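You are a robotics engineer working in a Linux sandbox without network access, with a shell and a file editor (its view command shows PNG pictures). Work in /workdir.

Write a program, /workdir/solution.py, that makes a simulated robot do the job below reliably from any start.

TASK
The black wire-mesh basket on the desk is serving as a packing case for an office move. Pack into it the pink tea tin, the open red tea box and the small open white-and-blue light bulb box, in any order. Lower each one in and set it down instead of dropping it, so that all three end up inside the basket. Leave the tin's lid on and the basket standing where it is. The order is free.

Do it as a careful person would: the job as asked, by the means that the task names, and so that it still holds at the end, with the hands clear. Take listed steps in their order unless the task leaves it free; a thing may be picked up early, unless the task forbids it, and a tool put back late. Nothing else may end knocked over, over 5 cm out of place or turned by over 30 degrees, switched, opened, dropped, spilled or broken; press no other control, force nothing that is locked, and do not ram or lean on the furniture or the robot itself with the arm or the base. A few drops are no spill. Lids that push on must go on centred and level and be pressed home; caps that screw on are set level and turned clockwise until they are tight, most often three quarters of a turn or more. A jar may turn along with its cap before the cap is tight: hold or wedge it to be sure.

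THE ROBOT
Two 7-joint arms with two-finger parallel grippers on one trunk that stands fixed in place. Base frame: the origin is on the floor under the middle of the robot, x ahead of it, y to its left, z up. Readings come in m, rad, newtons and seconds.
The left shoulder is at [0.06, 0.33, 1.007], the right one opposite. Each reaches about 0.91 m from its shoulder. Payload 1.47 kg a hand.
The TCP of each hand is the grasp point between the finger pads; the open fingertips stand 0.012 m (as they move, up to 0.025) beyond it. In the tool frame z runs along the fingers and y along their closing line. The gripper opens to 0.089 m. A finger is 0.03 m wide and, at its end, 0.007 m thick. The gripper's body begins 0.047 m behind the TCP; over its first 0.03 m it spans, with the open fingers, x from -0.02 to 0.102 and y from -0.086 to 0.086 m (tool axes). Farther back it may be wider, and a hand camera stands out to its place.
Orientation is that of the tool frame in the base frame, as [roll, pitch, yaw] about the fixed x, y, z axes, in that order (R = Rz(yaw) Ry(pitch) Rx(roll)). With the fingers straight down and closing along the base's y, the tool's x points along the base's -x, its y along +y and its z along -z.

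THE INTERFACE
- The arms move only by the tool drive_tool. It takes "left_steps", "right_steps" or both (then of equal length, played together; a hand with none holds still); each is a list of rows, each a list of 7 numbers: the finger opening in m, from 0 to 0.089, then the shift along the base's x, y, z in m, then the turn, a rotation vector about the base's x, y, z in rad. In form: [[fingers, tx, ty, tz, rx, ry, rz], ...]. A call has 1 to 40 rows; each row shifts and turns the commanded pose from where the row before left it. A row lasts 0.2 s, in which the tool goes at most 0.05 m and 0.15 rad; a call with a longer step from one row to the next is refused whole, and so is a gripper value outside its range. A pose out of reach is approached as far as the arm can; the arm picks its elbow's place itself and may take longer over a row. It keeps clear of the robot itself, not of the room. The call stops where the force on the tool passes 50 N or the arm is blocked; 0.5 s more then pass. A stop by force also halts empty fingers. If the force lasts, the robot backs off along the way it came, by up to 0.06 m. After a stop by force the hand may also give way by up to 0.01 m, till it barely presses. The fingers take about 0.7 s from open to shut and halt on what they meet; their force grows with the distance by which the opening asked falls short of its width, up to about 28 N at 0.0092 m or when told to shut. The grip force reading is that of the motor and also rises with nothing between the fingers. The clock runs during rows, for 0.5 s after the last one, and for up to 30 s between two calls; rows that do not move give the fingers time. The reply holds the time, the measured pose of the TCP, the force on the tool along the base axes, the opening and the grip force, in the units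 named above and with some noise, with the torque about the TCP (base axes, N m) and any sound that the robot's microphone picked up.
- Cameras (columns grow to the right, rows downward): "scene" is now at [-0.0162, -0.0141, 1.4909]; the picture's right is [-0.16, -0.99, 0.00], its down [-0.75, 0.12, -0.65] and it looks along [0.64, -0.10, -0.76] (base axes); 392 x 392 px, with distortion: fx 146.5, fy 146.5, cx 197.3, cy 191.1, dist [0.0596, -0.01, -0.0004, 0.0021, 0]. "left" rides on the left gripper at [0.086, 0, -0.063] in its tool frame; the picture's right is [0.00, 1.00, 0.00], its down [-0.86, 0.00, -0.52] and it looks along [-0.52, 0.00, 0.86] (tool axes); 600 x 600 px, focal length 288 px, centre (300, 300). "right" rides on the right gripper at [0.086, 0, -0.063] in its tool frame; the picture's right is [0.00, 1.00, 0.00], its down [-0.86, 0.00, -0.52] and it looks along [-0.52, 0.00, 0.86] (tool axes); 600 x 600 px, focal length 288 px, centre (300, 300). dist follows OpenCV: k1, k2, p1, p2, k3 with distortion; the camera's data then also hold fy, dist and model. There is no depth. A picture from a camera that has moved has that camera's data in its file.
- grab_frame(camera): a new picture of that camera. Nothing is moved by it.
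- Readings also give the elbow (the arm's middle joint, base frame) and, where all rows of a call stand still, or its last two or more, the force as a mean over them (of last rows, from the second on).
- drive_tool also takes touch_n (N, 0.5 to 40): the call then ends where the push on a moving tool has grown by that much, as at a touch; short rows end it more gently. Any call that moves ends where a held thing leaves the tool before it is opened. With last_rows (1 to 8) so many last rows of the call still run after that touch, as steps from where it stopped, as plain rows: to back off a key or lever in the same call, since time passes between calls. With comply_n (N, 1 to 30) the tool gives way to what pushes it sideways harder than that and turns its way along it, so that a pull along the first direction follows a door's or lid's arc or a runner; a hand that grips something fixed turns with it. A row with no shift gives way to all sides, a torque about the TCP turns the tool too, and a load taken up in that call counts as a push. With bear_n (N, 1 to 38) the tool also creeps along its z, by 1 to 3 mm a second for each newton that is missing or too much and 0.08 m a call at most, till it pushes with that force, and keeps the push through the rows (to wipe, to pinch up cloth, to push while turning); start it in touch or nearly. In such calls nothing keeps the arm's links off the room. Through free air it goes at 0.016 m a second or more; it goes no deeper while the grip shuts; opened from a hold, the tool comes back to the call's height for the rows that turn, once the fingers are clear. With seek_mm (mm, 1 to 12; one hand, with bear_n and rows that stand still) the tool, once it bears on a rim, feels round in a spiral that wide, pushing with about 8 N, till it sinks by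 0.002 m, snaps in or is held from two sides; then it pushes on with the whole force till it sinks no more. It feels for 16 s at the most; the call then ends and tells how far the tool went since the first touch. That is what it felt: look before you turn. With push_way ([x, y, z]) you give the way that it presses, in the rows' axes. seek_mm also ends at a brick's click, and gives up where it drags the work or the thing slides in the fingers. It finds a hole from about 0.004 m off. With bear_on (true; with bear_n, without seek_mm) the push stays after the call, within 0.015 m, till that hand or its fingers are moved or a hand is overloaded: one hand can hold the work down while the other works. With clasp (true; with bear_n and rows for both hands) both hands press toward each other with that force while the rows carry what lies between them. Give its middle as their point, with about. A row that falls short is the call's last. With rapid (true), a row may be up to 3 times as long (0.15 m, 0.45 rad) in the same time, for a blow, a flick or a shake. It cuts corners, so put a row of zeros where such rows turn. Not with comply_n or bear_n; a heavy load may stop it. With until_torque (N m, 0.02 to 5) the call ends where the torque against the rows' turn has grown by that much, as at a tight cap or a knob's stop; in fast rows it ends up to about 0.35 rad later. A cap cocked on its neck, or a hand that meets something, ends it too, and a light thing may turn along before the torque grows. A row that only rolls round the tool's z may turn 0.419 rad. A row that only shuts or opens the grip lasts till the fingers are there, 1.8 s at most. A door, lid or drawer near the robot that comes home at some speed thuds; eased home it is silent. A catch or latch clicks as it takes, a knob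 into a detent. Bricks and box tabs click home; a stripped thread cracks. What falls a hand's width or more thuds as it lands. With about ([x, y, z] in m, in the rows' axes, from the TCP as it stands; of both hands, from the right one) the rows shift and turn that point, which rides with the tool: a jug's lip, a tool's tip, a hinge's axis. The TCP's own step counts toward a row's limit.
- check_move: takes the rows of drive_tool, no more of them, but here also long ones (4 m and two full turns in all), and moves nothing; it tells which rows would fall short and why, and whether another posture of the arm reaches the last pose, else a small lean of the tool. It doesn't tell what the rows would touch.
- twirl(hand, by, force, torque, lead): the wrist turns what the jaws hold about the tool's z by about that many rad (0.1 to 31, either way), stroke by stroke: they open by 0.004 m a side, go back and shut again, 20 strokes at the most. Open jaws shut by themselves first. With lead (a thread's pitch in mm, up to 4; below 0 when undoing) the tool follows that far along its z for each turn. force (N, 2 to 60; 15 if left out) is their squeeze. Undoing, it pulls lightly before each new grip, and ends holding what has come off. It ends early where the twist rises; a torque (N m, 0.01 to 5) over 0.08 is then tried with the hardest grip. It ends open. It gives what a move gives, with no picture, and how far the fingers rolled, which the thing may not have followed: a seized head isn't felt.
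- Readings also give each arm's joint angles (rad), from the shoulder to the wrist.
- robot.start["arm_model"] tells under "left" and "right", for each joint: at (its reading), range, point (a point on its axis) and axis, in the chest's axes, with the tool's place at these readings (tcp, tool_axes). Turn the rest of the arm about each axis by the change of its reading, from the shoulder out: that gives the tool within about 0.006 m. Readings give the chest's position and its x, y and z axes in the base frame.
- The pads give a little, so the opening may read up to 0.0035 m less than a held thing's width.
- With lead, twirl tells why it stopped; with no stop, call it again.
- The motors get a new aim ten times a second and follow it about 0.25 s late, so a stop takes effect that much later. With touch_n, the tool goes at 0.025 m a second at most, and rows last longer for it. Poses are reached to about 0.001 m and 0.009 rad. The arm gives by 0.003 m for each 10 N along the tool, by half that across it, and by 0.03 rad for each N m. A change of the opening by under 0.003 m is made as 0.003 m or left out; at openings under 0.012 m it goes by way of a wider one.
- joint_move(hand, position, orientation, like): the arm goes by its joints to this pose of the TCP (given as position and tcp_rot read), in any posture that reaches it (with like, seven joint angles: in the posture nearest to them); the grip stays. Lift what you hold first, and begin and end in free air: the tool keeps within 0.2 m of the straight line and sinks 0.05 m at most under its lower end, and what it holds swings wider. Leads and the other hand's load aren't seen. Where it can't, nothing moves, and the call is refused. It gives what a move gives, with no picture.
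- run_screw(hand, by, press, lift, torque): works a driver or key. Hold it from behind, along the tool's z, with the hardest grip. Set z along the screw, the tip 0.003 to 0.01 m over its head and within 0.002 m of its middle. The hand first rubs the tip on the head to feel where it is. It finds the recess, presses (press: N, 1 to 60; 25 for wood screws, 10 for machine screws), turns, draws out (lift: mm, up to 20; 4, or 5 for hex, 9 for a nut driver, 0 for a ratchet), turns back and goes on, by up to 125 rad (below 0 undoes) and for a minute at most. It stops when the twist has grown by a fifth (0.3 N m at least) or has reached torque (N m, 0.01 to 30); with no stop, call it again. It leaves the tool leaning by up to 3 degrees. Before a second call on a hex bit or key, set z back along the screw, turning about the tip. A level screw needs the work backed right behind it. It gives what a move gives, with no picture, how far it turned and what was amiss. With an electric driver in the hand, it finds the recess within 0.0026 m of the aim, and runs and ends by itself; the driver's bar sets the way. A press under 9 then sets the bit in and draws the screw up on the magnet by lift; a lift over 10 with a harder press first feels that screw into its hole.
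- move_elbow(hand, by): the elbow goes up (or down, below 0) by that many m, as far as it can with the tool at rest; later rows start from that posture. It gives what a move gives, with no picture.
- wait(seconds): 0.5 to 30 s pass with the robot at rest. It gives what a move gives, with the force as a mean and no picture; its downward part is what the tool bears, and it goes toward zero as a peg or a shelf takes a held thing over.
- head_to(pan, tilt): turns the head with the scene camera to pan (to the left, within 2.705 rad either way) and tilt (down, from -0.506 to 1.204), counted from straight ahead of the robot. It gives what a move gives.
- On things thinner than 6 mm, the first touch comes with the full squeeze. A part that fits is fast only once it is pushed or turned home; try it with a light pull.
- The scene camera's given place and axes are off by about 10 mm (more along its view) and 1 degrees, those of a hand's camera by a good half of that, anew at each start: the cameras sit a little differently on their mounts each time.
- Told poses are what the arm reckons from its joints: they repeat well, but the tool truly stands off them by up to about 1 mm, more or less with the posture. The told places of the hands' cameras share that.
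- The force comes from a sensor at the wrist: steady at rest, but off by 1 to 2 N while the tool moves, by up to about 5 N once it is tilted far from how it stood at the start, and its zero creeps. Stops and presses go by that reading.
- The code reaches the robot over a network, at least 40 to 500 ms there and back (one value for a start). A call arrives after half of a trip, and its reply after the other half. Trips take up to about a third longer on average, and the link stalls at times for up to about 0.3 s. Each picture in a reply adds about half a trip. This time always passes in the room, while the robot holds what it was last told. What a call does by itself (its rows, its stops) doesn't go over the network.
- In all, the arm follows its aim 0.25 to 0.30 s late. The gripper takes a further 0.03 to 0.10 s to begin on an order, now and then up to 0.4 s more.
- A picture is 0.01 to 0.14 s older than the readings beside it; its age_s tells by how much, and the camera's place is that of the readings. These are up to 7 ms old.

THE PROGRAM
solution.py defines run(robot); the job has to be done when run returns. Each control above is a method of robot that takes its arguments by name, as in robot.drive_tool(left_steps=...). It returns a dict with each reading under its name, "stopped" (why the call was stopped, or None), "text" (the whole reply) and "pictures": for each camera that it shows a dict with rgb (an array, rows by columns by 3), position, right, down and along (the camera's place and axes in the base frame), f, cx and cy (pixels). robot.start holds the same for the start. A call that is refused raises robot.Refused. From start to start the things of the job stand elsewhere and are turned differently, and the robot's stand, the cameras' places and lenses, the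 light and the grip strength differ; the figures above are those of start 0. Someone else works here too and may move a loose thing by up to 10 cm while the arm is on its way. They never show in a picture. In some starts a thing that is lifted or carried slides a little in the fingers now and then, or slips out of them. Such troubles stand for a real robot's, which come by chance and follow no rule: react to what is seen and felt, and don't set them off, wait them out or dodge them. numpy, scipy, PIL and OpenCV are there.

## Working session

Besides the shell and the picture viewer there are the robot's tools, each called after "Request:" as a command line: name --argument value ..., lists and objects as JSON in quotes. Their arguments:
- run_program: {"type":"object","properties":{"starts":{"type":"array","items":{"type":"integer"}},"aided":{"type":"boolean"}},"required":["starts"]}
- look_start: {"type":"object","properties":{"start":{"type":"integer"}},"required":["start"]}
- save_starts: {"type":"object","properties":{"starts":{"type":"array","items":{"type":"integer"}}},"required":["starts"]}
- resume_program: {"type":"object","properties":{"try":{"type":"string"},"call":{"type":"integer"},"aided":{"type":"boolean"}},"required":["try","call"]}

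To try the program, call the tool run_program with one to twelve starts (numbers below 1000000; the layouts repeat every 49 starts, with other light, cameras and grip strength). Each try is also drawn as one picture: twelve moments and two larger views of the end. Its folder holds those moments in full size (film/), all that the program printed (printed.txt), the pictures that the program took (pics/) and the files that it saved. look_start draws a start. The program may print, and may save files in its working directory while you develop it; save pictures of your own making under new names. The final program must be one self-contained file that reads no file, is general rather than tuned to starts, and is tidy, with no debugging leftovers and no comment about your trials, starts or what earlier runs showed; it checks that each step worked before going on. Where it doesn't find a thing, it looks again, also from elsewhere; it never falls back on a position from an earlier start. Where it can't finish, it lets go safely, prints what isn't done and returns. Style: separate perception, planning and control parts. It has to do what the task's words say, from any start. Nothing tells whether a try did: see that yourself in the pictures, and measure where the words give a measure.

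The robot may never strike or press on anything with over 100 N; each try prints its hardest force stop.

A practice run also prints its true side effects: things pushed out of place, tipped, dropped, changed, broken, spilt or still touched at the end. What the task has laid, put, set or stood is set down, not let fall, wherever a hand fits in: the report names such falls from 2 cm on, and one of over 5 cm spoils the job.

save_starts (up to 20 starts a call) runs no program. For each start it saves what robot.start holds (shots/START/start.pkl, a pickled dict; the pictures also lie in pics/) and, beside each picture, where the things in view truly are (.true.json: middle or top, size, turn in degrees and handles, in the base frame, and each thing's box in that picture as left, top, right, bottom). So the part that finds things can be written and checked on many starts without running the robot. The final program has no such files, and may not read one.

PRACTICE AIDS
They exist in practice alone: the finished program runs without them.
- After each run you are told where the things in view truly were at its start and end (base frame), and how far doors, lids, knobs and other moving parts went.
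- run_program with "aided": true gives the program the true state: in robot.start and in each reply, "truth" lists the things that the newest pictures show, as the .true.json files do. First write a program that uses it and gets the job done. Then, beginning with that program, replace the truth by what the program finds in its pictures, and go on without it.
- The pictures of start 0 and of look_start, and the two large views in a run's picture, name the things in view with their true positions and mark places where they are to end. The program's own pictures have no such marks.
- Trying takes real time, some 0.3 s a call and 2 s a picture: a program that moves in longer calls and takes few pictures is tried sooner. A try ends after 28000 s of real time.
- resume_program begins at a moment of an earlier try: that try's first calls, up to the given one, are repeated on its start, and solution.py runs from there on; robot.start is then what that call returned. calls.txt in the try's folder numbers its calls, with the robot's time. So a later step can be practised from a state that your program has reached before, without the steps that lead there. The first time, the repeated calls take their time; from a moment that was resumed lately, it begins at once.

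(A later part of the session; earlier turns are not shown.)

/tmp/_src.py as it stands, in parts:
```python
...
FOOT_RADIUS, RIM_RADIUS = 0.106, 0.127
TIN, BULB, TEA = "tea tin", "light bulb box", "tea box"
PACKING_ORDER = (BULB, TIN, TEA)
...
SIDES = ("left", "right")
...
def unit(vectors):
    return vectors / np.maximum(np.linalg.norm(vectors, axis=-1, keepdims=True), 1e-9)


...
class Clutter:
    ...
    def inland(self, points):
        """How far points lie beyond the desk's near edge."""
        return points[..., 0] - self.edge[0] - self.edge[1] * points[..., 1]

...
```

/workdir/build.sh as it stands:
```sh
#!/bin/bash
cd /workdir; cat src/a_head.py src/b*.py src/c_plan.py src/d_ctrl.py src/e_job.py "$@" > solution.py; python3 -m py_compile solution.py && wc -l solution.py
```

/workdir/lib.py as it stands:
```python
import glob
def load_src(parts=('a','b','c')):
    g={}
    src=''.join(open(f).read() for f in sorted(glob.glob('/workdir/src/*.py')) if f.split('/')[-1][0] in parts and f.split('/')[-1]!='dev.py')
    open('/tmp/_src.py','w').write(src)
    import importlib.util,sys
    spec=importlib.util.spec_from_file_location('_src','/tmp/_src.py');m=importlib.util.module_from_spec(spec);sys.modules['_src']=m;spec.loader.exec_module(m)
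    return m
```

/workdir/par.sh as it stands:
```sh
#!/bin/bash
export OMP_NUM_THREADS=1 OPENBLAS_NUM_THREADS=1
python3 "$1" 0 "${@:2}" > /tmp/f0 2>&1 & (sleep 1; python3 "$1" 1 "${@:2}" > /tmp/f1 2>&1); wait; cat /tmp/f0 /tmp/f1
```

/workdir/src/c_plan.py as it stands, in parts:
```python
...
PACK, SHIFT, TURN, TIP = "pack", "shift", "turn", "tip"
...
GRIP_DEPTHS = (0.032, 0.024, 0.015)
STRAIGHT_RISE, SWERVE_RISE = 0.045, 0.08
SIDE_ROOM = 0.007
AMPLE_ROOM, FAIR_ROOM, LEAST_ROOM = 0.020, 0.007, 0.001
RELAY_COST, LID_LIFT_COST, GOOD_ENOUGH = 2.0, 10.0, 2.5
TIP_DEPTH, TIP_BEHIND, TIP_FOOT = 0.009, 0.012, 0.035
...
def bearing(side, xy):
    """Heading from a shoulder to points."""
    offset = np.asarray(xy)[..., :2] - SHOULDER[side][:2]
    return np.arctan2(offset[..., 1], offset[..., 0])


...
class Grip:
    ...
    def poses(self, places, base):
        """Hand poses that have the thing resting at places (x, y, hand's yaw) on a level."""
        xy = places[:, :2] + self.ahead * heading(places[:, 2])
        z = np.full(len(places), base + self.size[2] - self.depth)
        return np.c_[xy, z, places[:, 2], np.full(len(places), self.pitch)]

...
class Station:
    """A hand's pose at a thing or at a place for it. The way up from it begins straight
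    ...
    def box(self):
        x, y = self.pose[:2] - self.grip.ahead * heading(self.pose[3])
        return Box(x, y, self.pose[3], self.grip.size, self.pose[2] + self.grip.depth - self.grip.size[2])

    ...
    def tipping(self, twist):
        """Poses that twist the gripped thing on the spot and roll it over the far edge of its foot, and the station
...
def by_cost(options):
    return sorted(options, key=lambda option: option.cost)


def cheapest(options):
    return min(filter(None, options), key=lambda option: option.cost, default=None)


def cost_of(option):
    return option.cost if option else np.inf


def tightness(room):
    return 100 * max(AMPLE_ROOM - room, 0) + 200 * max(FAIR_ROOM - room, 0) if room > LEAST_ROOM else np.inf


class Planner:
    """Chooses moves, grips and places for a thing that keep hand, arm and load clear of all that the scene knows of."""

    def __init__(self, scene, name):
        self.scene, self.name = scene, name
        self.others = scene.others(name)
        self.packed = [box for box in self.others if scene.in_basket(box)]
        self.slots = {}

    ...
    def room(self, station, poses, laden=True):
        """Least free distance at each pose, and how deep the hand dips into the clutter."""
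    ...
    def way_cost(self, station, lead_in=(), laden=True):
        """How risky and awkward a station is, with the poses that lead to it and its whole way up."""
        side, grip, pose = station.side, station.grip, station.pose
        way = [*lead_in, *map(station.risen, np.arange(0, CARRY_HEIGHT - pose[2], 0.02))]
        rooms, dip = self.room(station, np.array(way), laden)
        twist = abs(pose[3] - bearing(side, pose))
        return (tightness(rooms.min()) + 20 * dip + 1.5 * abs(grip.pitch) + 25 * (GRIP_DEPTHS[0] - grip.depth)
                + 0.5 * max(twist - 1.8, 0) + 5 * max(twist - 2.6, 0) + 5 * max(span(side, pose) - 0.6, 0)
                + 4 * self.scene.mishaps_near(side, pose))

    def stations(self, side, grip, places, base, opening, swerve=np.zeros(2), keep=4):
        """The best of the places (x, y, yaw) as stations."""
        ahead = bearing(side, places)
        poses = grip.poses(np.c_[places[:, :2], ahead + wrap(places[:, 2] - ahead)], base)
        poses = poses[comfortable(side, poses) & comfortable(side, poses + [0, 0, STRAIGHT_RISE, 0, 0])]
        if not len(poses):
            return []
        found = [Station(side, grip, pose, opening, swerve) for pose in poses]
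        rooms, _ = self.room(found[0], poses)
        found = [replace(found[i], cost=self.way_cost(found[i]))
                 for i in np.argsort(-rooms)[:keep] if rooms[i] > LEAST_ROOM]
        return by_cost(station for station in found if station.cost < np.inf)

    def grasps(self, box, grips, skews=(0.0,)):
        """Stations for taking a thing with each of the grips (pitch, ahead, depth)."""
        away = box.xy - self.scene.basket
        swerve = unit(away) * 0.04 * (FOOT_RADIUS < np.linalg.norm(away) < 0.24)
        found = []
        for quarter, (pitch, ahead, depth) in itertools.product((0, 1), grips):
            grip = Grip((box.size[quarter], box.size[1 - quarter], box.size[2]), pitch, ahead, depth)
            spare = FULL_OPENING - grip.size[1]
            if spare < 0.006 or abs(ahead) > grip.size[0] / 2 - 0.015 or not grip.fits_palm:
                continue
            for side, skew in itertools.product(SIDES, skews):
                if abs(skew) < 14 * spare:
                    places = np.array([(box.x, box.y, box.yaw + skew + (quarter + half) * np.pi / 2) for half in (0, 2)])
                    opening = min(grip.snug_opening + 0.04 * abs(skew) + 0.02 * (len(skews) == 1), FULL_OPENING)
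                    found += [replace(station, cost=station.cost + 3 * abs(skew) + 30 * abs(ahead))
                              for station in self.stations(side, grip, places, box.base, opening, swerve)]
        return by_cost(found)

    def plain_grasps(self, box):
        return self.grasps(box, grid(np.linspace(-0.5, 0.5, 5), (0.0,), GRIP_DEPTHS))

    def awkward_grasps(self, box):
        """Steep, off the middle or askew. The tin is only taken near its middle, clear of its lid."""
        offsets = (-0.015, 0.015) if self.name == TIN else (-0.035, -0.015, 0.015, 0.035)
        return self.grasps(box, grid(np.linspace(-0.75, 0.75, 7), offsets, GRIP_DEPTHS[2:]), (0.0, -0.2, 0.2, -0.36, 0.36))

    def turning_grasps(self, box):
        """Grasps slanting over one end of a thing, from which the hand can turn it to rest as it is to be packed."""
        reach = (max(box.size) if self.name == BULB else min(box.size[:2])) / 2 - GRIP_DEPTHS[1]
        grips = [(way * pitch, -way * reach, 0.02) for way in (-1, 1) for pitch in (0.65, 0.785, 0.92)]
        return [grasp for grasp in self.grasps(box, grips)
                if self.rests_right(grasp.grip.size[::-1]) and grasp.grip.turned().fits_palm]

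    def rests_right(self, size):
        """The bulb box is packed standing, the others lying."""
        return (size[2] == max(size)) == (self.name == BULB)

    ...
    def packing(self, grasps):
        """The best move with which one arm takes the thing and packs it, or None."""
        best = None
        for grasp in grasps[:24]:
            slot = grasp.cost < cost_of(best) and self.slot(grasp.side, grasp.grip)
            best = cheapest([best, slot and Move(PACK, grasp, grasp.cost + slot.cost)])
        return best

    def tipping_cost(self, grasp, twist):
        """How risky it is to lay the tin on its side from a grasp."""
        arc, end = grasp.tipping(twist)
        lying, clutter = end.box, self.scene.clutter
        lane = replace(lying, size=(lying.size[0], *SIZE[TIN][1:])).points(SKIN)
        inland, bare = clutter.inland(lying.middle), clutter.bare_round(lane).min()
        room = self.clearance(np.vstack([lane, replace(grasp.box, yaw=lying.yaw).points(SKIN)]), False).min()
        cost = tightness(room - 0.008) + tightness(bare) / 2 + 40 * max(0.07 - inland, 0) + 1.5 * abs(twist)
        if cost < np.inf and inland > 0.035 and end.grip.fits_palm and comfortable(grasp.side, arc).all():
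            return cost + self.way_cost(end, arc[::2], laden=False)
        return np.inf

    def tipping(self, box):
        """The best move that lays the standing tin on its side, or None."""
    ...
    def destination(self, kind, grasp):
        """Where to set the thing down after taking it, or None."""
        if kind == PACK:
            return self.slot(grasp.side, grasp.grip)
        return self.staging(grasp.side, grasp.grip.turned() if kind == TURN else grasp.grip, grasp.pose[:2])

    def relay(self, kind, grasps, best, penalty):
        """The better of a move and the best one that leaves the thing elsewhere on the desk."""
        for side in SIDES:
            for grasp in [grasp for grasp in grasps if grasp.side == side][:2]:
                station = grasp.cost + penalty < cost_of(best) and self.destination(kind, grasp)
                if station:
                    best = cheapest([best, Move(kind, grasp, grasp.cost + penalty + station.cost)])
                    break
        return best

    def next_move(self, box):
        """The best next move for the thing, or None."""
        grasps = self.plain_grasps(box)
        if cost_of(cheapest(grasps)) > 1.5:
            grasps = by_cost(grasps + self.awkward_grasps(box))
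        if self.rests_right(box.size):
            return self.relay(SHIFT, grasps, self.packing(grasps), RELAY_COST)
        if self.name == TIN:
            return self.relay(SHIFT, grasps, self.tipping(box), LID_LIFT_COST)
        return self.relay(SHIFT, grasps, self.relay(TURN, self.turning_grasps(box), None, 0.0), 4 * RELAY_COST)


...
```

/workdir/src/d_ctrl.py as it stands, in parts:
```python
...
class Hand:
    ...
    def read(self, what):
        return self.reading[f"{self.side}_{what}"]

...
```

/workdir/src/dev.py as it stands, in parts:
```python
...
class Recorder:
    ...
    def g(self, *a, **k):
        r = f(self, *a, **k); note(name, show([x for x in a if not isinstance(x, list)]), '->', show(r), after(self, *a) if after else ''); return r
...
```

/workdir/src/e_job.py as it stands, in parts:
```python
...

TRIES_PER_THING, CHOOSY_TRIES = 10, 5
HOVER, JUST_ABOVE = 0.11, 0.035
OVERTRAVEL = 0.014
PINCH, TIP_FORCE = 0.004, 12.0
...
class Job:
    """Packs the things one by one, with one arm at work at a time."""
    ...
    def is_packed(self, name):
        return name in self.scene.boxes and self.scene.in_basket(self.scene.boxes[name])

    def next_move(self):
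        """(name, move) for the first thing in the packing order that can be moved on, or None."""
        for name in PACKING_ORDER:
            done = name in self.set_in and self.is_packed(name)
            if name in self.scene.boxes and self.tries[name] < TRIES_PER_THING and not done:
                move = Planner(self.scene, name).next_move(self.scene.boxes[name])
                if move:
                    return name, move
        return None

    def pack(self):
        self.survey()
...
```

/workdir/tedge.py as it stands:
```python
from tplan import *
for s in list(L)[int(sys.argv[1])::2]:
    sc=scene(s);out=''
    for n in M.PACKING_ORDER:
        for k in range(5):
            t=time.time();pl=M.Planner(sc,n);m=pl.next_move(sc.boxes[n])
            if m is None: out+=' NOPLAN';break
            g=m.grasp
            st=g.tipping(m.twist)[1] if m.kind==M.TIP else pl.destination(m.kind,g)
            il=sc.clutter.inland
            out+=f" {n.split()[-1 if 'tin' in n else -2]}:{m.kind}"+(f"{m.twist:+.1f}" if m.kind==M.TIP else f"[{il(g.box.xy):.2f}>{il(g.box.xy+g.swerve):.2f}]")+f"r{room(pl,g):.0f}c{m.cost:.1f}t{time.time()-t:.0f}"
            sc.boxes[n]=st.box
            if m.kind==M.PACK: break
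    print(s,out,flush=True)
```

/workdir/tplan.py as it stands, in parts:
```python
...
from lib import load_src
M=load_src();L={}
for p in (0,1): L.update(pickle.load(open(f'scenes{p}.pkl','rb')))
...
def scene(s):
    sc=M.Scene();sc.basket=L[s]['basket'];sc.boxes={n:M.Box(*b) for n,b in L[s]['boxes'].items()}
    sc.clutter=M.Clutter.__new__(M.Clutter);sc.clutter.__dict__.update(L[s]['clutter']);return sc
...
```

```bash
cd /workdir && python3 - <<'EOF'
p='src/c_plan.py'; s=open(p).read()
s=s.replace('''STRAIGHT_RISE, SWERVE_RISE = 0.045, 0.08
''','''STRAIGHT_RISE, SWERVE_RISE = 0.048, 0.08
SAFE_INLAND = 0.13
''')
s=s.replace('''        twist = abs(pose[3] - bearing(side, pose))
        return (tightness(rooms.min()) + 20 * dip + 1.5 * abs(grip.pitch) + 25 * (GRIP_DEPTHS[0] - grip.depth)
''','''        twist = abs(pose[3] - bearing(side, pose))
        return (tightness(rooms.min()) + 20 * dip + 1.5 * abs(grip.pitch) + 25 * (GRIP_DEPTHS[0] - grip.depth)
''')
s=s.replace('''    def grasps(self, box, grips, skews=(0.0,)):
        """Stations for taking a thing with each of the grips (pitch, ahead, depth)."""
        away = box.xy - self.scene.basket
        swerve = unit(away) * 0.04 * (FOOT_RADIUS < np.linalg.norm(away) < 0.24)
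        found = []
''','''    def brink(self, xy):
        """By how much a spot is too near the desk's edge for a load to be held over it."""
        return max(SAFE_INLAND - self.scene.clutter.inland(xy), 0.0)

    def swerves(self, box):
        """Ways to veer while lifting a thing, with their costs: off the basket's flaring wall, and in from the desk's edge."""
        away = box.xy - self.scene.basket
        clear = unit(away) * 0.04 * (FOOT_RADIUS < np.linalg.norm(away) < 0.24)
        inward = min(self.brink(box.xy + clear), 0.07)
        ways = [clear + (share * inward, 0.0) for share in ((1.0, 0.5, 0.0) if inward > 0.01 else (0.0,))]
        return [(way, BRINK_COST[self.name] * self.brink(box.xy + 0.7 * way)) for way in ways]

    def grasps(self, box, grips, skews=(0.0,)):
        """Stations for taking a thing with each of the grips (pitch, ahead, depth)."""
        found = []
''')
s=s.replace('''                    found += [replace(station, cost=station.cost + 3 * abs(skew) + 30 * abs(ahead))
                              for station in self.stations(side, grip, places, box.base, opening, swerve)]
''','''                    found += [replace(station, cost=station.cost + 3 * abs(skew) + 30 * abs(ahead))
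                              for station in self.stations(side, grip, places, box.base, opening, swerves)]
''')
s=s.replace('''    def grasps(self, box, grips, skews=(0.0,)):
        """Stations for taking a thing with each of the grips (pitch, ahead, depth)."""
        found = []
''','''    def grasps(self, box, grips, skews=(0.0,)):
        """Stations for taking a thing with each of the grips (pitch, ahead, depth)."""
        swerves, found = self.swerves(box), []
''')
s=s.replace('''    def stations(self, side, grip, places, base, opening, swerve=np.zeros(2), keep=4):
        """The best of the places (x, y, yaw) as stations."""''','''    def stations(self, side, grip, places, base, opening, swerves=((np.zeros(2), 0.0),), keep=4):
        """The best of the places (x, y, yaw) as stations, each with the best of the swerves."""''')
s=s.replace('''        found = [Station(side, grip, pose, opening, swerve) for pose in poses]
        rooms, _ = self.room(found[0], poses)
        found = [replace(found[i], cost=self.way_cost(found[i]))
                 for i in np.argsort(-rooms)[:keep] if rooms[i] > LEAST_ROOM]
        return by_cost(station for station in found if station.cost < np.inf)
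''','''        rooms, _ = self.room(Station(side, grip, poses[0], opening, swerves[0][0]), poses)
        found = []
        for pose in poses[[i for i in np.argsort(-rooms)[:keep] if rooms[i] > LEAST_ROOM]]:
            ways = [Station(side, grip, pose, opening, swerve, cost) for swerve, cost in swerves]
            found.append(cheapest(replace(way, cost=way.cost + self.way_cost(way)) for way in ways))
        return by_cost(station for station in found if station.cost < np.inf)
''')
s=s.replace('''RELAY_COST, LID_LIFT_COST''','''BRINK_COST = {TIN: 30.0, BULB: 15.0, TEA: 8.0}
RELAY_COST, LID_LIFT_COST''')
s=s.replace('''        cost = tightness(room - 0.008) + tightness(bare) / 2 + 40 * max(0.07 - inland, 0) + 1.5 * abs(twist)
''','''        cost = tightness(room - 0.008) + tightness(bare) / 2 + 20 * self.brink(lying.xy) + 1.5 * abs(twist)
''')
open(p,'w').write(s)
EOF
time ./par.sh tedge.py | sort -n
```

```text
0  bulb:pack[0.10>0.13]r82c1.1t1 tin:tip+0.0r36c3.5t1 tin:pack[0.29>0.29]r38c0.7t0 tea:pack[0.06>0.13]r34c0.2t0
1  bulb:pack[0.09>0.13]r71c0.9t0 tin:tip+0.3r95c5.4t1 tin:pack[0.18>0.18]r10c2.6t1 tea:shift[0.12>0.12]r34c2.2t1 tea:pack[0.10>0.13]r23c0.1t0
2  bulb:pack[0.08>0.13]r25c1.7t1 tin:tip+0.3r29c4.7t0 tin:pack[0.21>0.21]r19c0.8t0 tea:pack[0.08>0.13]r34c0.2t0
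3  bulb:pack[0.11>0.13]r71c1.0t0 tin:tip+0.0r44c2.7t1 tin:pack[0.17>0.17]r38c0.7t0 tea:pack[0.09>0.13]r34c0.3t0
4  bulb:shift[0.19>0.19]r74c2.9t3 bulb:pack[0.11>0.13]r64c0.9t1 tin:tip-0.3r4c10.5t35 tin:pack[0.09>0.13]r7c2.5t0 tea:pack[0.12>0.13]r34c0.0t0
5  bulb:pack[0.12>0.13]r71c0.9t0 tin:tip+0.0r65c3.0t1 tin:pack[0.20>0.20]r38c0.8t0 tea:pack[0.06>0.13]r31c1.1t0
6  bulb:pack[0.06>0.13]r25c1.2t0 tin:tip+0.0r84c5.8t2 tin:shift[0.14>0.14]r38c3.7t2 tin:pack[0.08>0.13]r35c1.7t0 tea:pack[0.19>0.19]r23c1.1t0
7  bulb:pack[0.07>0.13]r71c1.0t0 tin:tip+0.0r73c3.4t1 tin:pack[0.15>0.15]r35c1.4t0 tea:shift[0.06>0.13]r34c2.4t1 tea:pack[0.08>0.13]r30c0.2t0
8  bulb:shift[0.16>0.16]r74c3.4t3 bulb:pack[0.08>0.13]r20c1.4t1 tin:tip-0.3r17c3.4t1 tin:pack[0.21>0.21]r38c0.7t0 tea:pack[0.11>0.13]r34c0.2t0
9  bulb:pack[0.13>0.13]r71c0.9t0 tin:tip+0.0r85c2.6t1 tin:pack[0.22>0.22]r19c0.6t0 tea:pack[0.07>0.13]r34c0.1t0
10  bulb:pack[0.06>0.06]r19c2.7t2 tin:tip+0.3r92c5.9t1 tin:shift[0.23>0.23]r22c4.1t2 tin:pack[0.06>0.10]r25c2.1t0 tea:pack[0.10>0.13]r31c1.6t0
11  bulb:shift[0.08>0.13]r74c3.3t5 bulb:pack[0.08>0.13]r36c1.1t1 tin:tip+0.3r36c3.9t1 tin:pack[0.26>0.26]r38c0.6t0 tea:pack[0.13>0.13]r34c0.0t0
12  bulb:pack[0.20>0.20]r82c1.1t0 tin:tip-0.3r26c3.4t0 tin:pack[0.26>0.26]r38c0.8t0 tea:pack[0.08>0.13]r34c0.1t0
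13  bulb:pack[0.11>0.13]r65c1.1t1 tin:tip+0.3r92c3.8t1 tin:pack[0.15>0.15]r38c0.7t0 tea:pack[0.11>0.13]r34c0.1t0
14  bulb:pack[0.07>0.13]r21c2.1t1 tin:shift[0.08>0.13]r24c13.6t66 tin:tip+0.0r26c2.9t1 tin:pack[0.13>0.13]r38c0.9t0 tea:pack[0.07>0.13]r34c0.1t0
15  bulb:shift[0.20>0.20]r74c3.4t3 bulb:pack[0.07>0.13]r27c1.3t1 tin:tip-0.5r50c4.2t1 tin:pack[0.22>0.22]r38c0.8t0 tea:pack[0.06>0.13]r34c0.2t0
16  bulb:pack[0.16>0.16]r48c0.9t0 tin:tip+0.3r29c3.4t1 tin:pack[0.19>0.19]r29c0.9t0 tea:shift[0.10>0.13]r34c2.1t1 tea:pack[0.12>0.13]r24c0.1t0
17  bulb:pack[0.11>0.13]r82c1.5t0 tin:tip-0.3r24c3.7t1 tin:pack[0.11>0.13]r26c0.9t0 tea:pack[0.23>0.23]r34c0.1t0
18  bulb:pack[0.03>0.10]r82c1.8t1 tin:tip+0.0r14c8.1t0 tin:pack[0.26>0.26]r7c2.1t0 tea:pack[0.13>0.13]r34c0.0t0
19  bulb:pack[0.05>0.12]r58c1.4t0 tin:tip+0.0r39c3.4t1 tin:pack[0.22>0.22]r31c1.0t0 tea:pack[0.08>0.13]r31c1.4t0
20  bulb:pack[0.19>0.19]r71c1.0t0 tin:tip+0.3r42c4.8t2 tin:pack[0.22>0.22]r10c2.2t0 tea:pack[0.10>0.13]r48c2.1t1
21  bulb:shift[0.10>0.13]r74c3.7t4 bulb:pack[0.07>0.13]r24c1.6t1 tin:shift[0.20>0.21]r25c14.3t29 tin:tip+0.0r25c3.9t1 tin:pack[0.15>0.15]r35c1.3t0 tea:pack[0.12>0.13]r34c0.1t0
22  bulb:pack[0.04>0.11]r44c1.5t0 tin:tip+0.3r55c4.0t1 tin:pack[0.24>0.24]r19c1.4t0 tea:pack[0.09>0.13]r34c0.4t0
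23  bulb:pack[0.09>0.13]r25c1.3t0 tin:tip-0.3r95c6.3t0 tin:shift[0.14>0.14]r38c3.3t2 tin:pack[0.07>0.13]r28c1.3t0 tea:shift[0.20>0.20]r34c2.4t1 tea:pack[0.07>0.13]r27c0.4t0
24  bulb:pack[0.15>0.15]r71c0.9t0 tin:tip+0.0r28c2.6t1 tin:pack[0.19>0.19]r38c0.5t0 tea:pack[0.24>0.24]r34c0.0t0
25  bulb:pack[0.22>0.22]r71c0.8t0 tin:tip+0.3r91c3.7t1 tin:pack[0.18>0.18]r38c0.9t0 tea:pack[0.14>0.14]r31c1.1t0
26  bulb:pack[0.09>0.13]r19c1.1t1 tin:tip+0.3r59c3.0t1 tin:pack[0.17>0.17]r25c0.5t0 tea:pack[0.08>0.13]r34c0.1t0
27  bulb:pack[0.04>0.11]r18c2.0t1 tin:tip+0.0r37c5.7t1 tin:shift[0.23>0.23]r38c3.7t2 tin:pack[0.08>0.12]r20c1.4t0 tea:shift[0.19>0.19]r34c3.2t1 tea:pack[0.08>0.13]r31c1.2t0
28  bulb:pack[0.09>0.13]r70c1.1t1 tin:tip+0.0r84c2.6t1 tin:pack[0.23>0.23]r38c0.6t0 tea:pack[0.10>0.13]r34c0.2t0
29  bulb:pack[0.10>0.13]r79c3.5t2 tin:tip+0.0r91c2.6t1 tin:pack[0.21>0.21]r30c0.5t0 tea:pack[0.06>0.13]r34c0.2t0
30  bulb:pack[0.19>0.18]r42c1.4t0 tin:tip+0.3r52c5.8t1 tin:shift[0.21>0.21]r28c3.2t2 tin:pack[0.08>0.13]r38c1.2t0 tea:shift[0.09>0.13]r34c3.2t1 tea:pack[0.08>0.13]r31c1.1t0
31  bulb:pack[0.06>0.13]r71c1.2t0 tin:tip+0.0r21c2.5t1 tin:pack[0.17>0.17]r38c0.5t0 tea:pack[0.06>0.13]r34c0.2t0
32  bulb:pack[0.27>0.27]r71c0.8t0 tin:tip+0.0r36c2.8t1 tin:pack[0.24>0.24]r38c0.8t0 tea:pack[0.06>0.11]r12c2.1t0
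33  bulb:pack[0.20>0.20]r71c0.9t0 tin:tip+0.0r54c2.8t1 tin:pack[0.17>0.17]r24c0.8t0 tea:pack[0.06>0.13]r31c1.3t0
34  bulb:pack[0.21>0.21]r31c0.9t0 tin:tip+0.0r81c2.7t1 tin:pack[0.13>0.13]r38c0.6t0 tea:pack[0.13>0.13]r34c0.4t0
35  bulb:pack[0.22>0.24]r44c0.8t0 tin:tip+0.0r91c2.7t1 tin:pack[0.14>0.14]r38c0.7t0 tea:pack[0.06>0.13]r34c0.2t0
39  bulb:shift[0.06>0.13]r74c3.4t5 bulb:pack[0.07>0.13]r42c1.1t1 tin:tip+0.3r17c4.5t1 tin:pack[0.16>0.16]r19c0.7t0 tea:pack[0.05>0.12]r34c0.2t0
real	2m32.618s
user	3m51.621s
sys	0m0.125s
```

```bash
cd /workdir && python3 - <<'EOF'
p='src/c_plan.py'; s=open(p).read()
s=s.replace('''    def relay(self, kind, grasps, best, penalty):
        """The better of a move and the best one that leaves the thing elsewhere on the desk."""
        for side in SIDES:
            for grasp in [grasp for grasp in grasps if grasp.side == side][:2]:
                station = grasp.cost + penalty < cost_of(best) and self.destination(kind, grasp)
''','''    def relay(self, kind, grasps, best, penalty):
        """The better of a move and the best one that leaves the thing elsewhere on the desk."""
        for side in SIDES:
            for grasp in [grasp for grasp in grasps if grasp.side == side][:2]:
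                station = grasp.cost + penalty < min(cost_of(best), self.budget) and self.destination(kind, grasp)
''')
s=s.replace('''    def __init__(self, scene, name):
        self.scene, self.name = scene, name
''','''    def __init__(self, scene, name, budget=np.inf):
        self.scene, self.name, self.budget = scene, name, budget
''')
s=s.replace('''        """The best next move for the thing, or None."""
        grasps = self.plain_grasps(box)
        if cost_of(cheapest(grasps)) > 1.5:
            grasps = by_cost(grasps + self.awkward_grasps(box))
        if self.rests_right(box.size):
            return self.relay(SHIFT, grasps, self.packing(grasps), RELAY_COST)
        if self.name == TIN:
            return self.relay(SHIFT, grasps, self.tipping(box), LID_LIFT_COST)
        return self.relay(SHIFT, grasps, self.relay(TURN, self.turning_grasps(box), None, 0.0), 4 * RELAY_COST)
''','''        """The best next move for the thing, or None if there is none within the budget."""
        grasps = self.plain_grasps(box)
        if cost_of(cheapest(grasps)) > 1.5:
            grasps = by_cost(grasps + self.awkward_grasps(box))
        if self.rests_right(box.size):
            direct, penalty = self.packing(grasps), RELAY_COST
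        elif self.name == TIN:
            direct, penalty = self.tipping(box), LID_LIFT_COST
        else:
            direct, penalty = self.relay(TURN, self.turning_grasps(box), None, 0.0), 4 * RELAY_COST
        move = self.relay(SHIFT, grasps, direct, penalty)
        return move if cost_of(move) < self.budget else None
''')
open(p,'w').write(s)
p='src/e_job.py'; s=open(p).read()
s=s.replace('''        """(name, move) for the first thing in the packing order that can be moved on, or None."""
        for name in PACKING_ORDER:
            done = name in self.set_in and self.is_packed(name)
            if name in self.scene.boxes and self.tries[name] < TRIES_PER_THING and not done:
                move = Planner(self.scene, name).next_move(self.scene.boxes[name])
                if move:
                    return name, move
        return None
''','''        """(name, move) for the first thing in the packing order that can be moved on, or None.
        A tin that is hemmed in waits until the tea box is out of its way."""
        for name, budget in ((BULB, np.inf), (TIN, TIN_FIRST_BUDGET), (TEA, np.inf), (TIN, np.inf)):
            done = name in self.set_in and self.is_packed(name)
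            if name in self.scene.boxes and self.tries[name] < TRIES_PER_THING and not done:
                move = Planner(self.scene, name, budget).next_move(self.scene.boxes[name])
                if move:
                    return name, move
        return None
''')
s=s.replace('''TRIES_PER_THING, CHOOSY_TRIES = 10, 5
''','''TRIES_PER_THING, CHOOSY_TRIES = 10, 5
TIN_FIRST_BUDGET = 7.5
''')
open(p,'w').write(s)
EOF
cat > tedge.py <<'EOF'
from tplan import *
def job(sc):
    j=M.Job.__new__(M.Job);j.scene=sc;j.set_in=set();j.tries=dict.fromkeys(M.PACKING_ORDER,0);return j
def play(j):
    sc=j.scene;out=''
    for k in range(14):
        t=time.time();r=j.next_move()
        if r is None: break
        n,m=r;pl=M.Planner(sc,n);g=m.grasp;j.tries[n]+=1
        st=g.tipping(m.twist)[1] if m.kind==M.TIP else pl.destination(m.kind,g)
        il=sc.clutter.inland
        out+=f" {n.split()[-1 if 'tin' in n else -2]}:{m.kind}"+('LID' if n==M.TIN and m.kind==M.SHIFT and g.grip.size[2]>0.1 else '')+(f"{m.twist:+.1f}" if m.kind==M.TIP else f"[{il(g.box.xy):.2f}]")+f"r{room(pl,g):.0f}c{m.cost:.1f}"+(f"t{time.time()-t:.0f}" if time.time()-t>5 else '')
        sc.boxes[n]=st.box
        if m.kind==M.PACK: j.set_in.add(n)
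    return out,len(j.set_in)==3
if __name__=='__main__':
  for s in list(L)[int(sys.argv[1])::2]:
    if len(sys.argv)>2 and str(s) not in sys.argv[2:]: continue
    print(s,*play(job(scene(s))),flush=True)
EOF
time ./par.sh tedge.py 4 14 18 21 6 23| sort -n
```

```text
                  ~~~^^^^^^^^^^
                  ~~~^^^^^^^^^^
      ^^^^^
      ^^^^^
    j=M.Job.__new__(M.Job);j.scene=sc;j.set_in=set();j.tries=dict.fromkeys(M.PACKING_ORDER,0);return j
    j=M.Job.__new__(M.Job);j.scene=sc;j.set_in=set();j.tries=dict.fromkeys(M.PACKING_ORDER,0);return j
    print(s,*play(job(scene(s))),flush=True)
    print(s,*play(job(scene(s))),flush=True)
  File "/workdir/tedge.py", line 19, in <module>
  File "/workdir/tedge.py", line 19, in <module>
  File "/workdir/tedge.py", line 3, in job
  File "/workdir/tedge.py", line 3, in job
AttributeError: module '_src' has no attribute 'Job'
AttributeError: module '_src' has no attribute 'Job'
Traceback (most recent call last):
Traceback (most recent call last):
real	0m1.345s
user	0m0.614s
sys	0m0.095s
```

```bash
cd /workdir && grep -n -A12 "def load_src" lib.py; sed -i "s#^M=load_src()#M=load_src()#" tplan.py
```

```text
2:def load_src(parts=('a','b','c')):
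3-    g={}
4-    src=''.join(open(f).read() for f in sorted(glob.glob('/workdir/src/*.py')) if f.split('/')[-1][0] in parts and f.split('/')[-1]!='dev.py')
5-    open('/tmp/_src.py','w').write(src)
6-    import importlib.util,sys
7-    spec=importlib.util.spec_from_file_location('_src','/tmp/_src.py');m=importlib.util.module_from_spec(spec);sys.modules['_src']=m;spec.loader.exec_module(m)
8-    return m
```

```bash
cd /workdir && sed -i "s#^M=load_src()#M=load_src('abcde')#" tplan.py && time ./par.sh tedge.py 4 14 18 21 6 23| sort -n
```

```text
4  bulb:shift[0.19]r74c2.9 bulb:pack[0.11]r64c0.9 tea:pack[0.12]r17c2.3 tin:tip+0.0r28c2.2 tin:pack[0.21]r38c0.0 True
6  bulb:pack[0.06]r25c1.2 tin:tip+0.0r84c5.8 tin:shift[0.14]r38c3.7 tin:pack[0.08]r35c1.7 tea:pack[0.19]r23c1.1 True
14  bulb:pack[0.07]r21c2.1 tea:pack[0.07]r22c0.7 tin:tip+0.8r21c4.1 tin:pack[0.12]r38c0.3 True
18  bulb:pack[0.03]r82c1.8 tea:pack[0.13]r18c1.8 tin:tip+0.0r27c2.4 tin:pack[0.26]r38c0.1 True
21  bulb:shift[0.10]r74c3.7 bulb:pack[0.07]r24c1.6 tea:pack[0.12]r19c1.0 tin:tip+0.0r46c2.3 tin:pack[0.20]r38c0.2 True
23  bulb:pack[0.09]r25c1.3 tin:tip-0.3r95c6.3 tin:shift[0.14]r38c3.3 tin:pack[0.07]r28c1.3 tea:shift[0.20]r34c2.4 tea:pack[0.07]r27c0.4 True
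real	0m13.887s
user	0m24.452s
sys	0m0.071s
```

```bash
cd /workdir && ./build.sh src/dev.py
```

```text
1547 solution.py
```

Request:
run_program --starts '[4,8,14,18,21,16,19,23,26,27,28,29]' --aided true

```text
start 4: the program ran to its end; ended at 320 s after 130 calls; force stops 0; side effects: none; picture: runs/022_start4/film.png
truly, at the start (base frame, m): tea tin middle [0.554, -0.411, 0.806], turned -165.0 degrees; waste paper basket middle [0.543, -0.193, 0.895], turned 167.0 degrees; tea box middle [0.486, -0.532, 0.789], turned -27.0 degrees; light bulb box middle [0.56, 0.211, 0.809], turned 68.0 degrees
truly, at the end (base frame, m): tea tin middle [0.539, -0.192, 0.989], turned -91.0 degrees; waste paper basket middle [0.543, -0.193, 0.895], turned 167.0 degrees; tea box middle [0.542, -0.194, 0.914], turned -1.0 degrees; light bulb box middle [0.545, -0.194, 0.813], turned -180.0 degrees
truly, parts that move: touchpad slides from 0 (shut) to 1 (open) mm: -0 at the start, -0 to -0 on the way, -0 at the end; menu key slides from 0 (shut) to 1 (open) mm: -0 at the start, -0 to -0 on the way, -0 at the end; alt key slides from 0 (shut) to 1 (open) mm: -0 at the start, -0 to -0 on the way, -0 at the end; function key slides from 0 (shut) to 1 (open) mm: -0 at the start, -0 to -0 on the way, -0 at the end; control key slides from 0 (shut) to 1 (open) mm: -0 at the start, -0 to -0 on the way, -0 at the end; space bar slides from 0 (shut) to 1 (open) mm: -0 at the start, -0 to -0 on the way, -0 at the end; letter z key slides from 0 (shut) to 1 (open) mm: -0 at the start, -0 to -0 on the way, -0 at the end; letter x key slides from 0 (shut) to 1 (open) mm: -0 at the start, -0 to -0 on the way, -0 at the end
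Looking again: the tea tin slipped out of the fingers.

start 8: the program ran to its end; ended at 349 s after 159 calls; force stops 0; side effects: none; picture: runs/022_start8/film.png
truly, at the start (base frame, m): tea tin middle [0.58, -0.305, 0.806], turned 49.0 degrees; waste paper basket middle [0.634, -0.075, 0.895], turned 82.0 degrees; tea box middle [0.533, -0.509, 0.789], turned 138.0 degrees; light bulb box middle [0.576, 0.253, 0.809], turned 5.0 degrees
truly, at the end (base frame, m): tea tin middle [0.625, -0.073, 0.912], turned 89.0 degrees; waste paper basket middle [0.634, -0.075, 0.895], turned 82.0 degrees; tea box middle [0.624, -0.073, 0.99], turned 180.0 degrees; light bulb box middle [0.634, -0.074, 0.813], turned -178.0 degrees
truly, parts that move: touchpad slides from 0 (shut) to 1 (open) mm: -0 at the start, -0 to -0 on the way, -0 at the end; menu key slides from 0 (shut) to 1 (open) mm: -0 at the start, -0 to -0 on the way, -0 at the end; right arrow key slides from 0 (shut) to 1 (open) mm: -0 at the start, -0 to -0 on the way, -0 at the end; down arrow key slides from 0 (shut) to 1 (open) mm: -0 at the start, -0 to -0 on the way, -0 at the end; left arrow key slides from 0 (shut) to 1 (open) mm: -0 at the start, -0 to -0 on the way, -0 at the end; end key slides from 0 (shut) to 1 (open) mm: -0 at the start, -0 to -0 on the way, -0 at the end; second control key slides from 0 (shut) to 1 (open) mm: -0 at the start, -0 to -0 on the way, -0 at the end; up arrow key slides from 0 (shut) to 1 (open) mm: -0 at the start, -0 to -0 on the way, -0 at the end
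Looking again: the light bulb box is not where it was.
Looking again: the tea tin slipped out of the fingers.
Looking again: the tea tin slipped out of the fingers.

start 14: the program ran to its end; ended at 241 s after 108 calls; force stops 0; side effects: none; picture: runs/022_start14/film.png
truly, at the start (base frame, m): tea tin middle [0.501, -0.418, 0.806], turned 69.0 degrees; waste paper basket middle [0.534, -0.21, 0.895], turned -92.0 degrees; tea box middle [0.49, -0.559, 0.789], turned 24.0 degrees; light bulb box middle [0.491, 0.004, 0.809], turned 4.0 degrees
truly, at the end (base frame, m): tea tin middle [0.526, -0.207, 0.989], turned -147.0 degrees; waste paper basket middle [0.534, -0.21, 0.895], turned -92.0 degrees; tea box middle [0.533, -0.21, 0.914], turned 1.0 degrees; light bulb box middle [0.535, -0.21, 0.813], turned -90.0 degrees; lid middle [0.577, -0.208, 0.991], turned -148.0 degrees
truly, parts that move: touchpad slides from 0 (shut) to 1 (open) mm: -0 at the start, -0 to -0 on the way, -0 at the end; alt key slides from 0 (shut) to 1 (open) mm: -0 at the start, -0 to -0 on the way, -0 at the end; space bar slides from 0 (shut) to 1 (open) mm: -0 at the start, -0 to -0 on the way, -0 at the end; menu key slides from 0 (shut) to 1 (open) mm: -0 at the start, -0 to -0 on the way, -0 at the end; function key slides from 0 (shut) to 1 (open) mm: -0 at the start, -0 to -0 on the way, -0 at the end; control key slides from 0 (shut) to 1 (open) mm: -0 at the start, -0 to -0 on the way, -0 at the end; second alt key slides from 0 (shut) to 1 (open) mm: -0 at the start, -0 to -0 on the way, -0 at the end; letter v key slides from 0 (shut) to 1 (open) mm: -0 at the start, -0 to -0 on the way, -0 at the end
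Looking again: the light bulb box is not where it was.

start 18: the program ran to its end; ended at 234 s after 94 calls; force stops 0; side effects: none; picture: runs/022_start18/film.png
truly, at the start (base frame, m): tea tin middle [0.675, -0.31, 0.806], turned -90.0 degrees; waste paper basket middle [0.546, -0.084, 0.895], turned 169.0 degrees; tea box middle [0.549, -0.35, 0.789], turned -176.0 degrees; light bulb box middle [0.449, 0.182, 0.809], turned 163.0 degrees
truly, at the end (base frame, m): tea tin middle [0.553, -0.078, 0.989], turned -40.0 degrees; waste paper basket middle [0.546, -0.084, 0.895], turned 169.0 degrees; tea box middle [0.553, -0.081, 0.914], turned 121.0 degrees; light bulb box middle [0.554, -0.081, 0.813], turned -60.0 degrees
truly, parts that move: touchpad slides from 0 (shut) to 1 (open) mm: -0 at the start, -0 to -0 on the way, -0 at the end; main mouse button slides from 0 (shut) to 1 (open) mm: -0 at the start, -0 to -0 on the way, -0 at the end; scroll wheel turns from 0 (shut) to 360 (open) degrees: -0 at the start, -0 to -0 on the way, -0 at the end; menu mouse button slides from 0 (shut) to 1 (open) mm: -0 at the start, -0 to -0 on the way, -0 at the end; right arrow key slides from 0 (shut) to 1 (open) mm: -0 at the start, -0 to -0 on the way, -0 at the end; down arrow key slides from 0 (shut) to 1 (open) mm: -0 at the start, -0 to -0 on the way, -0 at the end; left arrow key slides from 0 (shut) to 1 (open) mm: -0 at the start, -0 to -0 on the way, -0 at the end; end key slides from 0 (shut) to 1 (open) mm: -0 at the start, -0 to -0 on the way, -0 at the end

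start 21: the program ran to its end; ended at 256 s after 113 calls; force stops 0; side effects: none; picture: runs/022_start21/film.png
truly, at the start (base frame, m): tea tin middle [0.671, -0.327, 0.806], turned 87.0 degrees; waste paper basket middle [0.635, -0.094, 0.895], turned 101.0 degrees; tea box middle [0.587, -0.454, 0.789], turned 166.0 degrees; light bulb box middle [0.564, 0.201, 0.809], turned 101.0 degrees
truly, at the end (base frame, m): tea tin middle [0.625, -0.094, 0.991], turned -139.0 degrees; waste paper basket middle [0.635, -0.094, 0.895], turned 101.0 degrees; tea box middle [0.631, -0.095, 0.914], turned 179.0 degrees; light bulb box middle [0.635, -0.095, 0.813], turned 90.0 degrees
truly, parts that move: touchpad slides from 0 (shut) to 1 (open) mm: -0 at the start, -0 to -0 on the way, -0 at the end; right arrow key slides from 0 (shut) to 1 (open) mm: -0 at the start, -0 to -0 on the way, -0 at the end; down arrow key slides from 0 (shut) to 1 (open) mm: -0 at the start, -0 to -0 on the way, -0 at the end; left arrow key slides from 0 (shut) to 1 (open) mm: -0 at the start, -0 to -0 on the way, -0 at the end; end key slides from 0 (shut) to 1 (open) mm: -0 at the start, -0 to -0 on the way, -0 at the end; up arrow key slides from 0 (shut) to 1 (open) mm: -0 at the start, -0 to -0 on the way, -0 at the end; second control key slides from 0 (shut) to 1 (open) mm: -0 at the start, -0 to -0 on the way, -0 at the end; home key slides from 0 (shut) to 1 (open) mm: -0 at the start, -0 to -0 on the way, -0 at the end

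start 16: the program ran to its end; ended at 291 s after 116 calls; force stops 0; side effects: none; picture: runs/022_start16/film.png
truly, at the start (base frame, m): tea tin middle [0.632, -0.155, 0.806], turned 92.0 degrees; waste paper basket middle [0.558, 0.254, 0.895], turned -86.0 degrees; tea box middle [0.524, -0.26, 0.789], turned -104.0 degrees; light bulb box middle [0.58, 0.52, 0.809], turned 28.0 degrees
truly, at the end (base frame, m): tea tin middle [0.561, 0.255, 0.912], turned -116.0 degrees; waste paper basket middle [0.558, 0.254, 0.895], turned -86.0 degrees; tea box middle [0.563, 0.256, 0.99], turned 89.0 degrees; light bulb box middle [0.561, 0.255, 0.813], turned 90.0 degrees; lid middle [0.561, 0.306, 0.912], turned -117.0 degrees
truly, parts that move: shutter button slides from 0 (shut) to 2 (open) mm: -0 at the start, -0 to -0 on the way, -0 at the end; camera view key slides from 0 (shut) to 1 (open) mm: -0 at the start, -0 to -0 on the way, -0 at the end; camera card door turns from 0 (shut) to 110 (open) degrees: 0 at the start, 0 to 0 on the way, 0 at the end; camera thumb wheel turns from 0 (shut) to 360 (open) degrees: -0 at the start, -0 to -0 on the way, -0 at the end; top pedestal drawer slides from 0 (shut) to 455 (open) mm: 0 at the start, 0 to 0 on the way, 0 at the end; touchpad slides from 0 (shut) to 1 (open) mm: -0 at the start, -0 to -0 on the way, -0 at the end; control key slides from 0 (shut) to 1 (open) mm: -0 at the start, -0 to -0 on the way, -0 at the end; function key slides from 0 (shut) to 1 (open) mm: -0 at the start, -0 to -0 on the way, -0 at the end

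start 19: the program ran to its end; ended at 247 s after 107 calls; force stops 0; side effects: none; picture: runs/022_start19/film.png
truly, at the start (base frame, m): tea tin middle [0.649, -0.153, 0.806], turned -173.0 degrees; waste paper basket middle [0.565, 0.277, 0.895], turned -34.0 degrees; tea box middle [0.499, -0.218, 0.789], turned -119.0 degrees; light bulb box middle [0.469, 0.556, 0.809], turned 21.0 degrees
truly, at the end (base frame, m): waste paper basket middle [0.565, 0.277, 0.895], turned -34.0 degrees; tea box middle [0.567, 0.279, 0.987], turned 31.0 degrees; light bulb box middle [0.565, 0.278, 0.813], turned 120.0 degrees; lid middle [0.522, 0.254, 0.909], turned -61.0 degrees
truly, parts that move: camera card door turns from 0 (shut) to 110 (open) degrees: 0 at the start, 0 to 0 on the way, 0 at the end; camera thumb wheel turns from 0 (shut) to 360 (open) degrees: -0 at the start, -0 to -0 on the way, -0 at the end; shutter button slides from 0 (shut) to 2 (open) mm: -0 at the start, -0 to -0 on the way, -0 at the end; camera view key slides from 0 (shut) to 1 (open) mm: -0 at the start, -0 to -0 on the way, -0 at the end; camera erase key slides from 0 (shut) to 1 (open) mm: -0 at the start, -0 to -0 on the way, -0 at the end; camera power dial turns from 0 (shut) to 60 (open) degrees: 0 at the start, 0 to 0 on the way, 0 at the end; top pedestal drawer slides from 0 (shut) to 455 (open) mm: 0 at the start, 0 to 0 on the way, 0 at the end; touchpad slides from 0 (shut) to 1 (open) mm: -0 at the start, -0 to -0 on the way, -0 at the end
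Looking again: the light bulb box is not where it was.

start 23: the program ran to its end; ended at 368 s after 135 calls; force stops 0; side effects: none; picture: runs/022_start23/film.png
truly, at the start (base frame, m): tea tin middle [0.691, -0.125, 0.806], turned -104.0 degrees; waste paper basket middle [0.625, 0.173, 0.895], turned -90.0 degrees; tea box middle [0.673, -0.312, 0.789], turned 156.0 degrees; light bulb box middle [0.555, 0.363, 0.809], turned -72.0 degrees
truly, at the end (base frame, m): tea tin middle [0.627, 0.174, 0.909], turned 179.0 degrees; waste paper basket middle [0.625, 0.173, 0.895], turned -90.0 degrees; tea box middle [0.626, 0.173, 0.987], turned 90.0 degrees; light bulb box middle [0.624, 0.172, 0.813], turned 180.0 degrees
truly, parts that move: camera card door turns from 0 (shut) to 110 (open) degrees: 0 at the start, 0 to 0 on the way, 0 at the end; camera thumb wheel turns from 0 (shut) to 360 (open) degrees: -0 at the start, -0 to -0 on the way, -0 at the end; camera erase key slides from 0 (shut) to 1 (open) mm: -0 at the start, -0 to -0 on the way, -0 at the end; touchpad slides from 0 (shut) to 1 (open) mm: -0 at the start, -0 to -0 on the way, -0 at the end; space bar slides from 0 (shut) to 1 (open) mm: -0 at the start, -0 to -0 on the way, -0 at the end; main mouse button slides from 0 (shut) to 1 (open) mm: -0 at the start, -0 to -0 on the way, -0 at the end; second shift key slides from 0 (shut) to 1 (open) mm: -0 at the start, -0 to -0 on the way, -0 at the end; scroll wheel turns from 0 (shut) to 360 (open) degrees: -0 at the start, -0 to -0 on the way, -0 at the end

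start 26: the program ran to its end; ended at 222 s after 94 calls; force stops 0; side effects: none; picture: runs/022_start26/film.png
truly, at the start (base frame, m): tea tin middle [0.643, -0.524, 0.806], turned -50.0 degrees; waste paper basket middle [0.633, -0.16, 0.895], turned 3.0 degrees; tea box middle [0.501, -0.488, 0.789], turned 59.0 degrees; light bulb box middle [0.514, 0.026, 0.809], turned -77.0 degrees
truly, at the end (base frame, m): tea tin middle [0.633, -0.168, 0.909], turned -1.0 degrees; waste paper basket middle [0.633, -0.16, 0.895], turned 3.0 degrees; tea box middle [0.634, -0.168, 0.987], turned 90.0 degrees; light bulb box middle [0.633, -0.164, 0.813], turned -180.0 degrees
truly, parts that move: touchpad slides from 0 (shut) to 1 (open) mm: -0 at the start, -0 to -0 on the way, -0 at the end; main mouse button slides from 0 (shut) to 1 (open) mm: -0 at the start, -0 to -0 on the way, -0 at the end; scroll wheel turns from 0 (shut) to 360 (open) degrees: -0 at the start, -0 to -0 on the way, -0 at the end; menu mouse button slides from 0 (shut) to 1 (open) mm: -0 at the start, -0 to -0 on the way, -0 at the end; second control key slides from 0 (shut) to 1 (open) mm: -0 at the start, -0 to -0 on the way, -0 at the end; second shift key slides from 0 (shut) to 1 (open) mm: -0 at the start, -0 to -0 on the way, -0 at the end; second alt key slides from 0 (shut) to 1 (open) mm: -0 at the start, -0 to -0 on the way, -0 at the end; slash key slides from 0 (shut) to 1 (open) mm: -0 at the start, -0 to -0 on the way, -0 at the end

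start 27: the program ran to its end; ended at 287 s after 114 calls; force stops 0; side effects: none; picture: runs/022_start27/film.png
truly, at the start (base frame, m): tea tin middle [0.621, -0.329, 0.806], turned -70.0 degrees; waste paper basket middle [0.665, 0.108, 0.895], turned 88.0 degrees; tea box middle [0.606, -0.19, 0.789], turned -73.0 degrees; light bulb box middle [0.463, 0.284, 0.809], turned -25.0 degrees
truly, at the end (base frame, m): tea tin middle [0.667, 0.111, 0.912], turned -28.0 degrees; waste paper basket middle [0.665, 0.108, 0.895], turned 88.0 degrees; tea box middle [0.667, 0.113, 0.99], turned -179.0 degrees; light bulb box middle [0.667, 0.109, 0.813], turned 180.0 degrees
truly, parts that move: touchpad slides from 0 (shut) to 1 (open) mm: -0 at the start, -0 to -0 on the way, -0 at the end; alt key slides from 0 (shut) to 1 (open) mm: -0 at the start, -0 to -0 on the way, -0 at the end; menu key slides from 0 (shut) to 1 (open) mm: -0 at the start, -0 to -0 on the way, -0 at the end; function key slides from 0 (shut) to 1 (open) mm: -0 at the start, -0 to -0 on the way, -0 at the end; space bar slides from 0 (shut) to 1 (open) mm: -0 at the start, -0 to -0 on the way, -0 at the end; control key slides from 0 (shut) to 1 (open) mm: -0 at the start, -0 to -0 on the way, -0 at the end; letter c key slides from 0 (shut) to 1 (open) mm: -0 at the start, -0 to -0 on the way, -0 at the end; letter x key slides from 0 (shut) to 1 (open) mm: -0 at the start, -0 to -0 on the way, -0 at the end

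start 28: the program ran to its end; ended at 217 s after 94 calls; force stops 0; side effects: none; picture: runs/022_start28/film.png
truly, at the start (base frame, m): tea tin middle [0.635, -0.424, 0.806], turned 153.0 degrees; waste paper basket middle [0.567, 0.018, 0.895], turned 93.0 degrees; tea box middle [0.467, -0.359, 0.789], turned 56.0 degrees; light bulb box middle [0.456, 0.3, 0.809], turned 116.0 degrees
truly, at the end (base frame, m): tea tin middle [0.57, 0.017, 0.909], turned 179.0 degrees; waste paper basket middle [0.567, 0.018, 0.895], turned 93.0 degrees; tea box middle [0.571, 0.018, 0.987], turned 89.0 degrees; light bulb box middle [0.569, 0.016, 0.813], turned 179.0 degrees
truly, parts that move: touchpad slides from 0 (shut) to 1 (open) mm: -0 at the start, -0 to -0 on the way, -0 at the end; left arrow key slides from 0 (shut) to 1 (open) mm: -0 at the start, -0 to -0 on the way, -0 at the end; down arrow key slides from 0 (shut) to 1 (open) mm: -0 at the start, -0 to -0 on the way, -0 at the end; right arrow key slides from 0 (shut) to 1 (open) mm: -0 at the start, -0 to -0 on the way, -0 at the end; second control key slides from 0 (shut) to 1 (open) mm: -0 at the start, -0 to -0 on the way, -0 at the end; second alt key slides from 0 (shut) to 1 (open) mm: -0 at the start, -0 to -0 on the way, -0 at the end; home key slides from 0 (shut) to 1 (open) mm: -0 at the start, -0 to -0 on the way, -0 at the end; up arrow key slides from 0 (shut) to 1 (open) mm: -0 at the start, -0 to -0 on the way, -0 at the end

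start 29: the program ran to its end; ended at 230 s after 106 calls; force stops 0; side effects: none; picture: runs/022_start29/film.png
truly, at the start (base frame, m): tea tin middle [0.568, -0.528, 0.806], turned -131.0 degrees; waste paper basket middle [0.617, -0.09, 0.895], turned -84.0 degrees; tea box middle [0.475, -0.364, 0.789], turned -169.0 degrees; light bulb box middle [0.517, 0.245, 0.809], turned 149.0 degrees
truly, at the end (base frame, m): tea tin middle [0.619, -0.091, 0.912], turned 81.0 degrees; waste paper basket middle [0.617, -0.09, 0.895], turned -84.0 degrees; tea box middle [0.618, -0.089, 0.988], turned -179.0 degrees; light bulb box middle [0.619, -0.091, 0.813], turned 88.0 degrees
truly, parts that move: touchpad slides from 0 (shut) to 1 (open) mm: -0 at the start, -0 to -0 on the way, -0 at the end; left arrow key slides from 0 (shut) to 1 (open) mm: -0 at the start, -0 to -0 on the way, -0 at the end; second control key slides from 0 (shut) to 1 (open) mm: -0 at the start, -0 to -0 on the way, -0 at the end; second alt key slides from 0 (shut) to 1 (open) mm: -0 at the start, -0 to -0 on the way, -0 at the end; slash key slides from 0 (shut) to 1 (open) mm: -0 at the start, -0 to -0 on the way, -0 at the end; full stop key slides from 0 (shut) to 1 (open) mm: -0 at the start, -0 to -0 on the way, -0 at the end; comma key slides from 0 (shut) to 1 (open) mm: -0 at the start, -0 to -0 on the way, -0 at the end; space bar slides from 0 (shut) to 1 (open) mm: -0 at the start, -0 to -0 on the way, -0 at the end
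Looking again: the light bulb box is not where it was.
```

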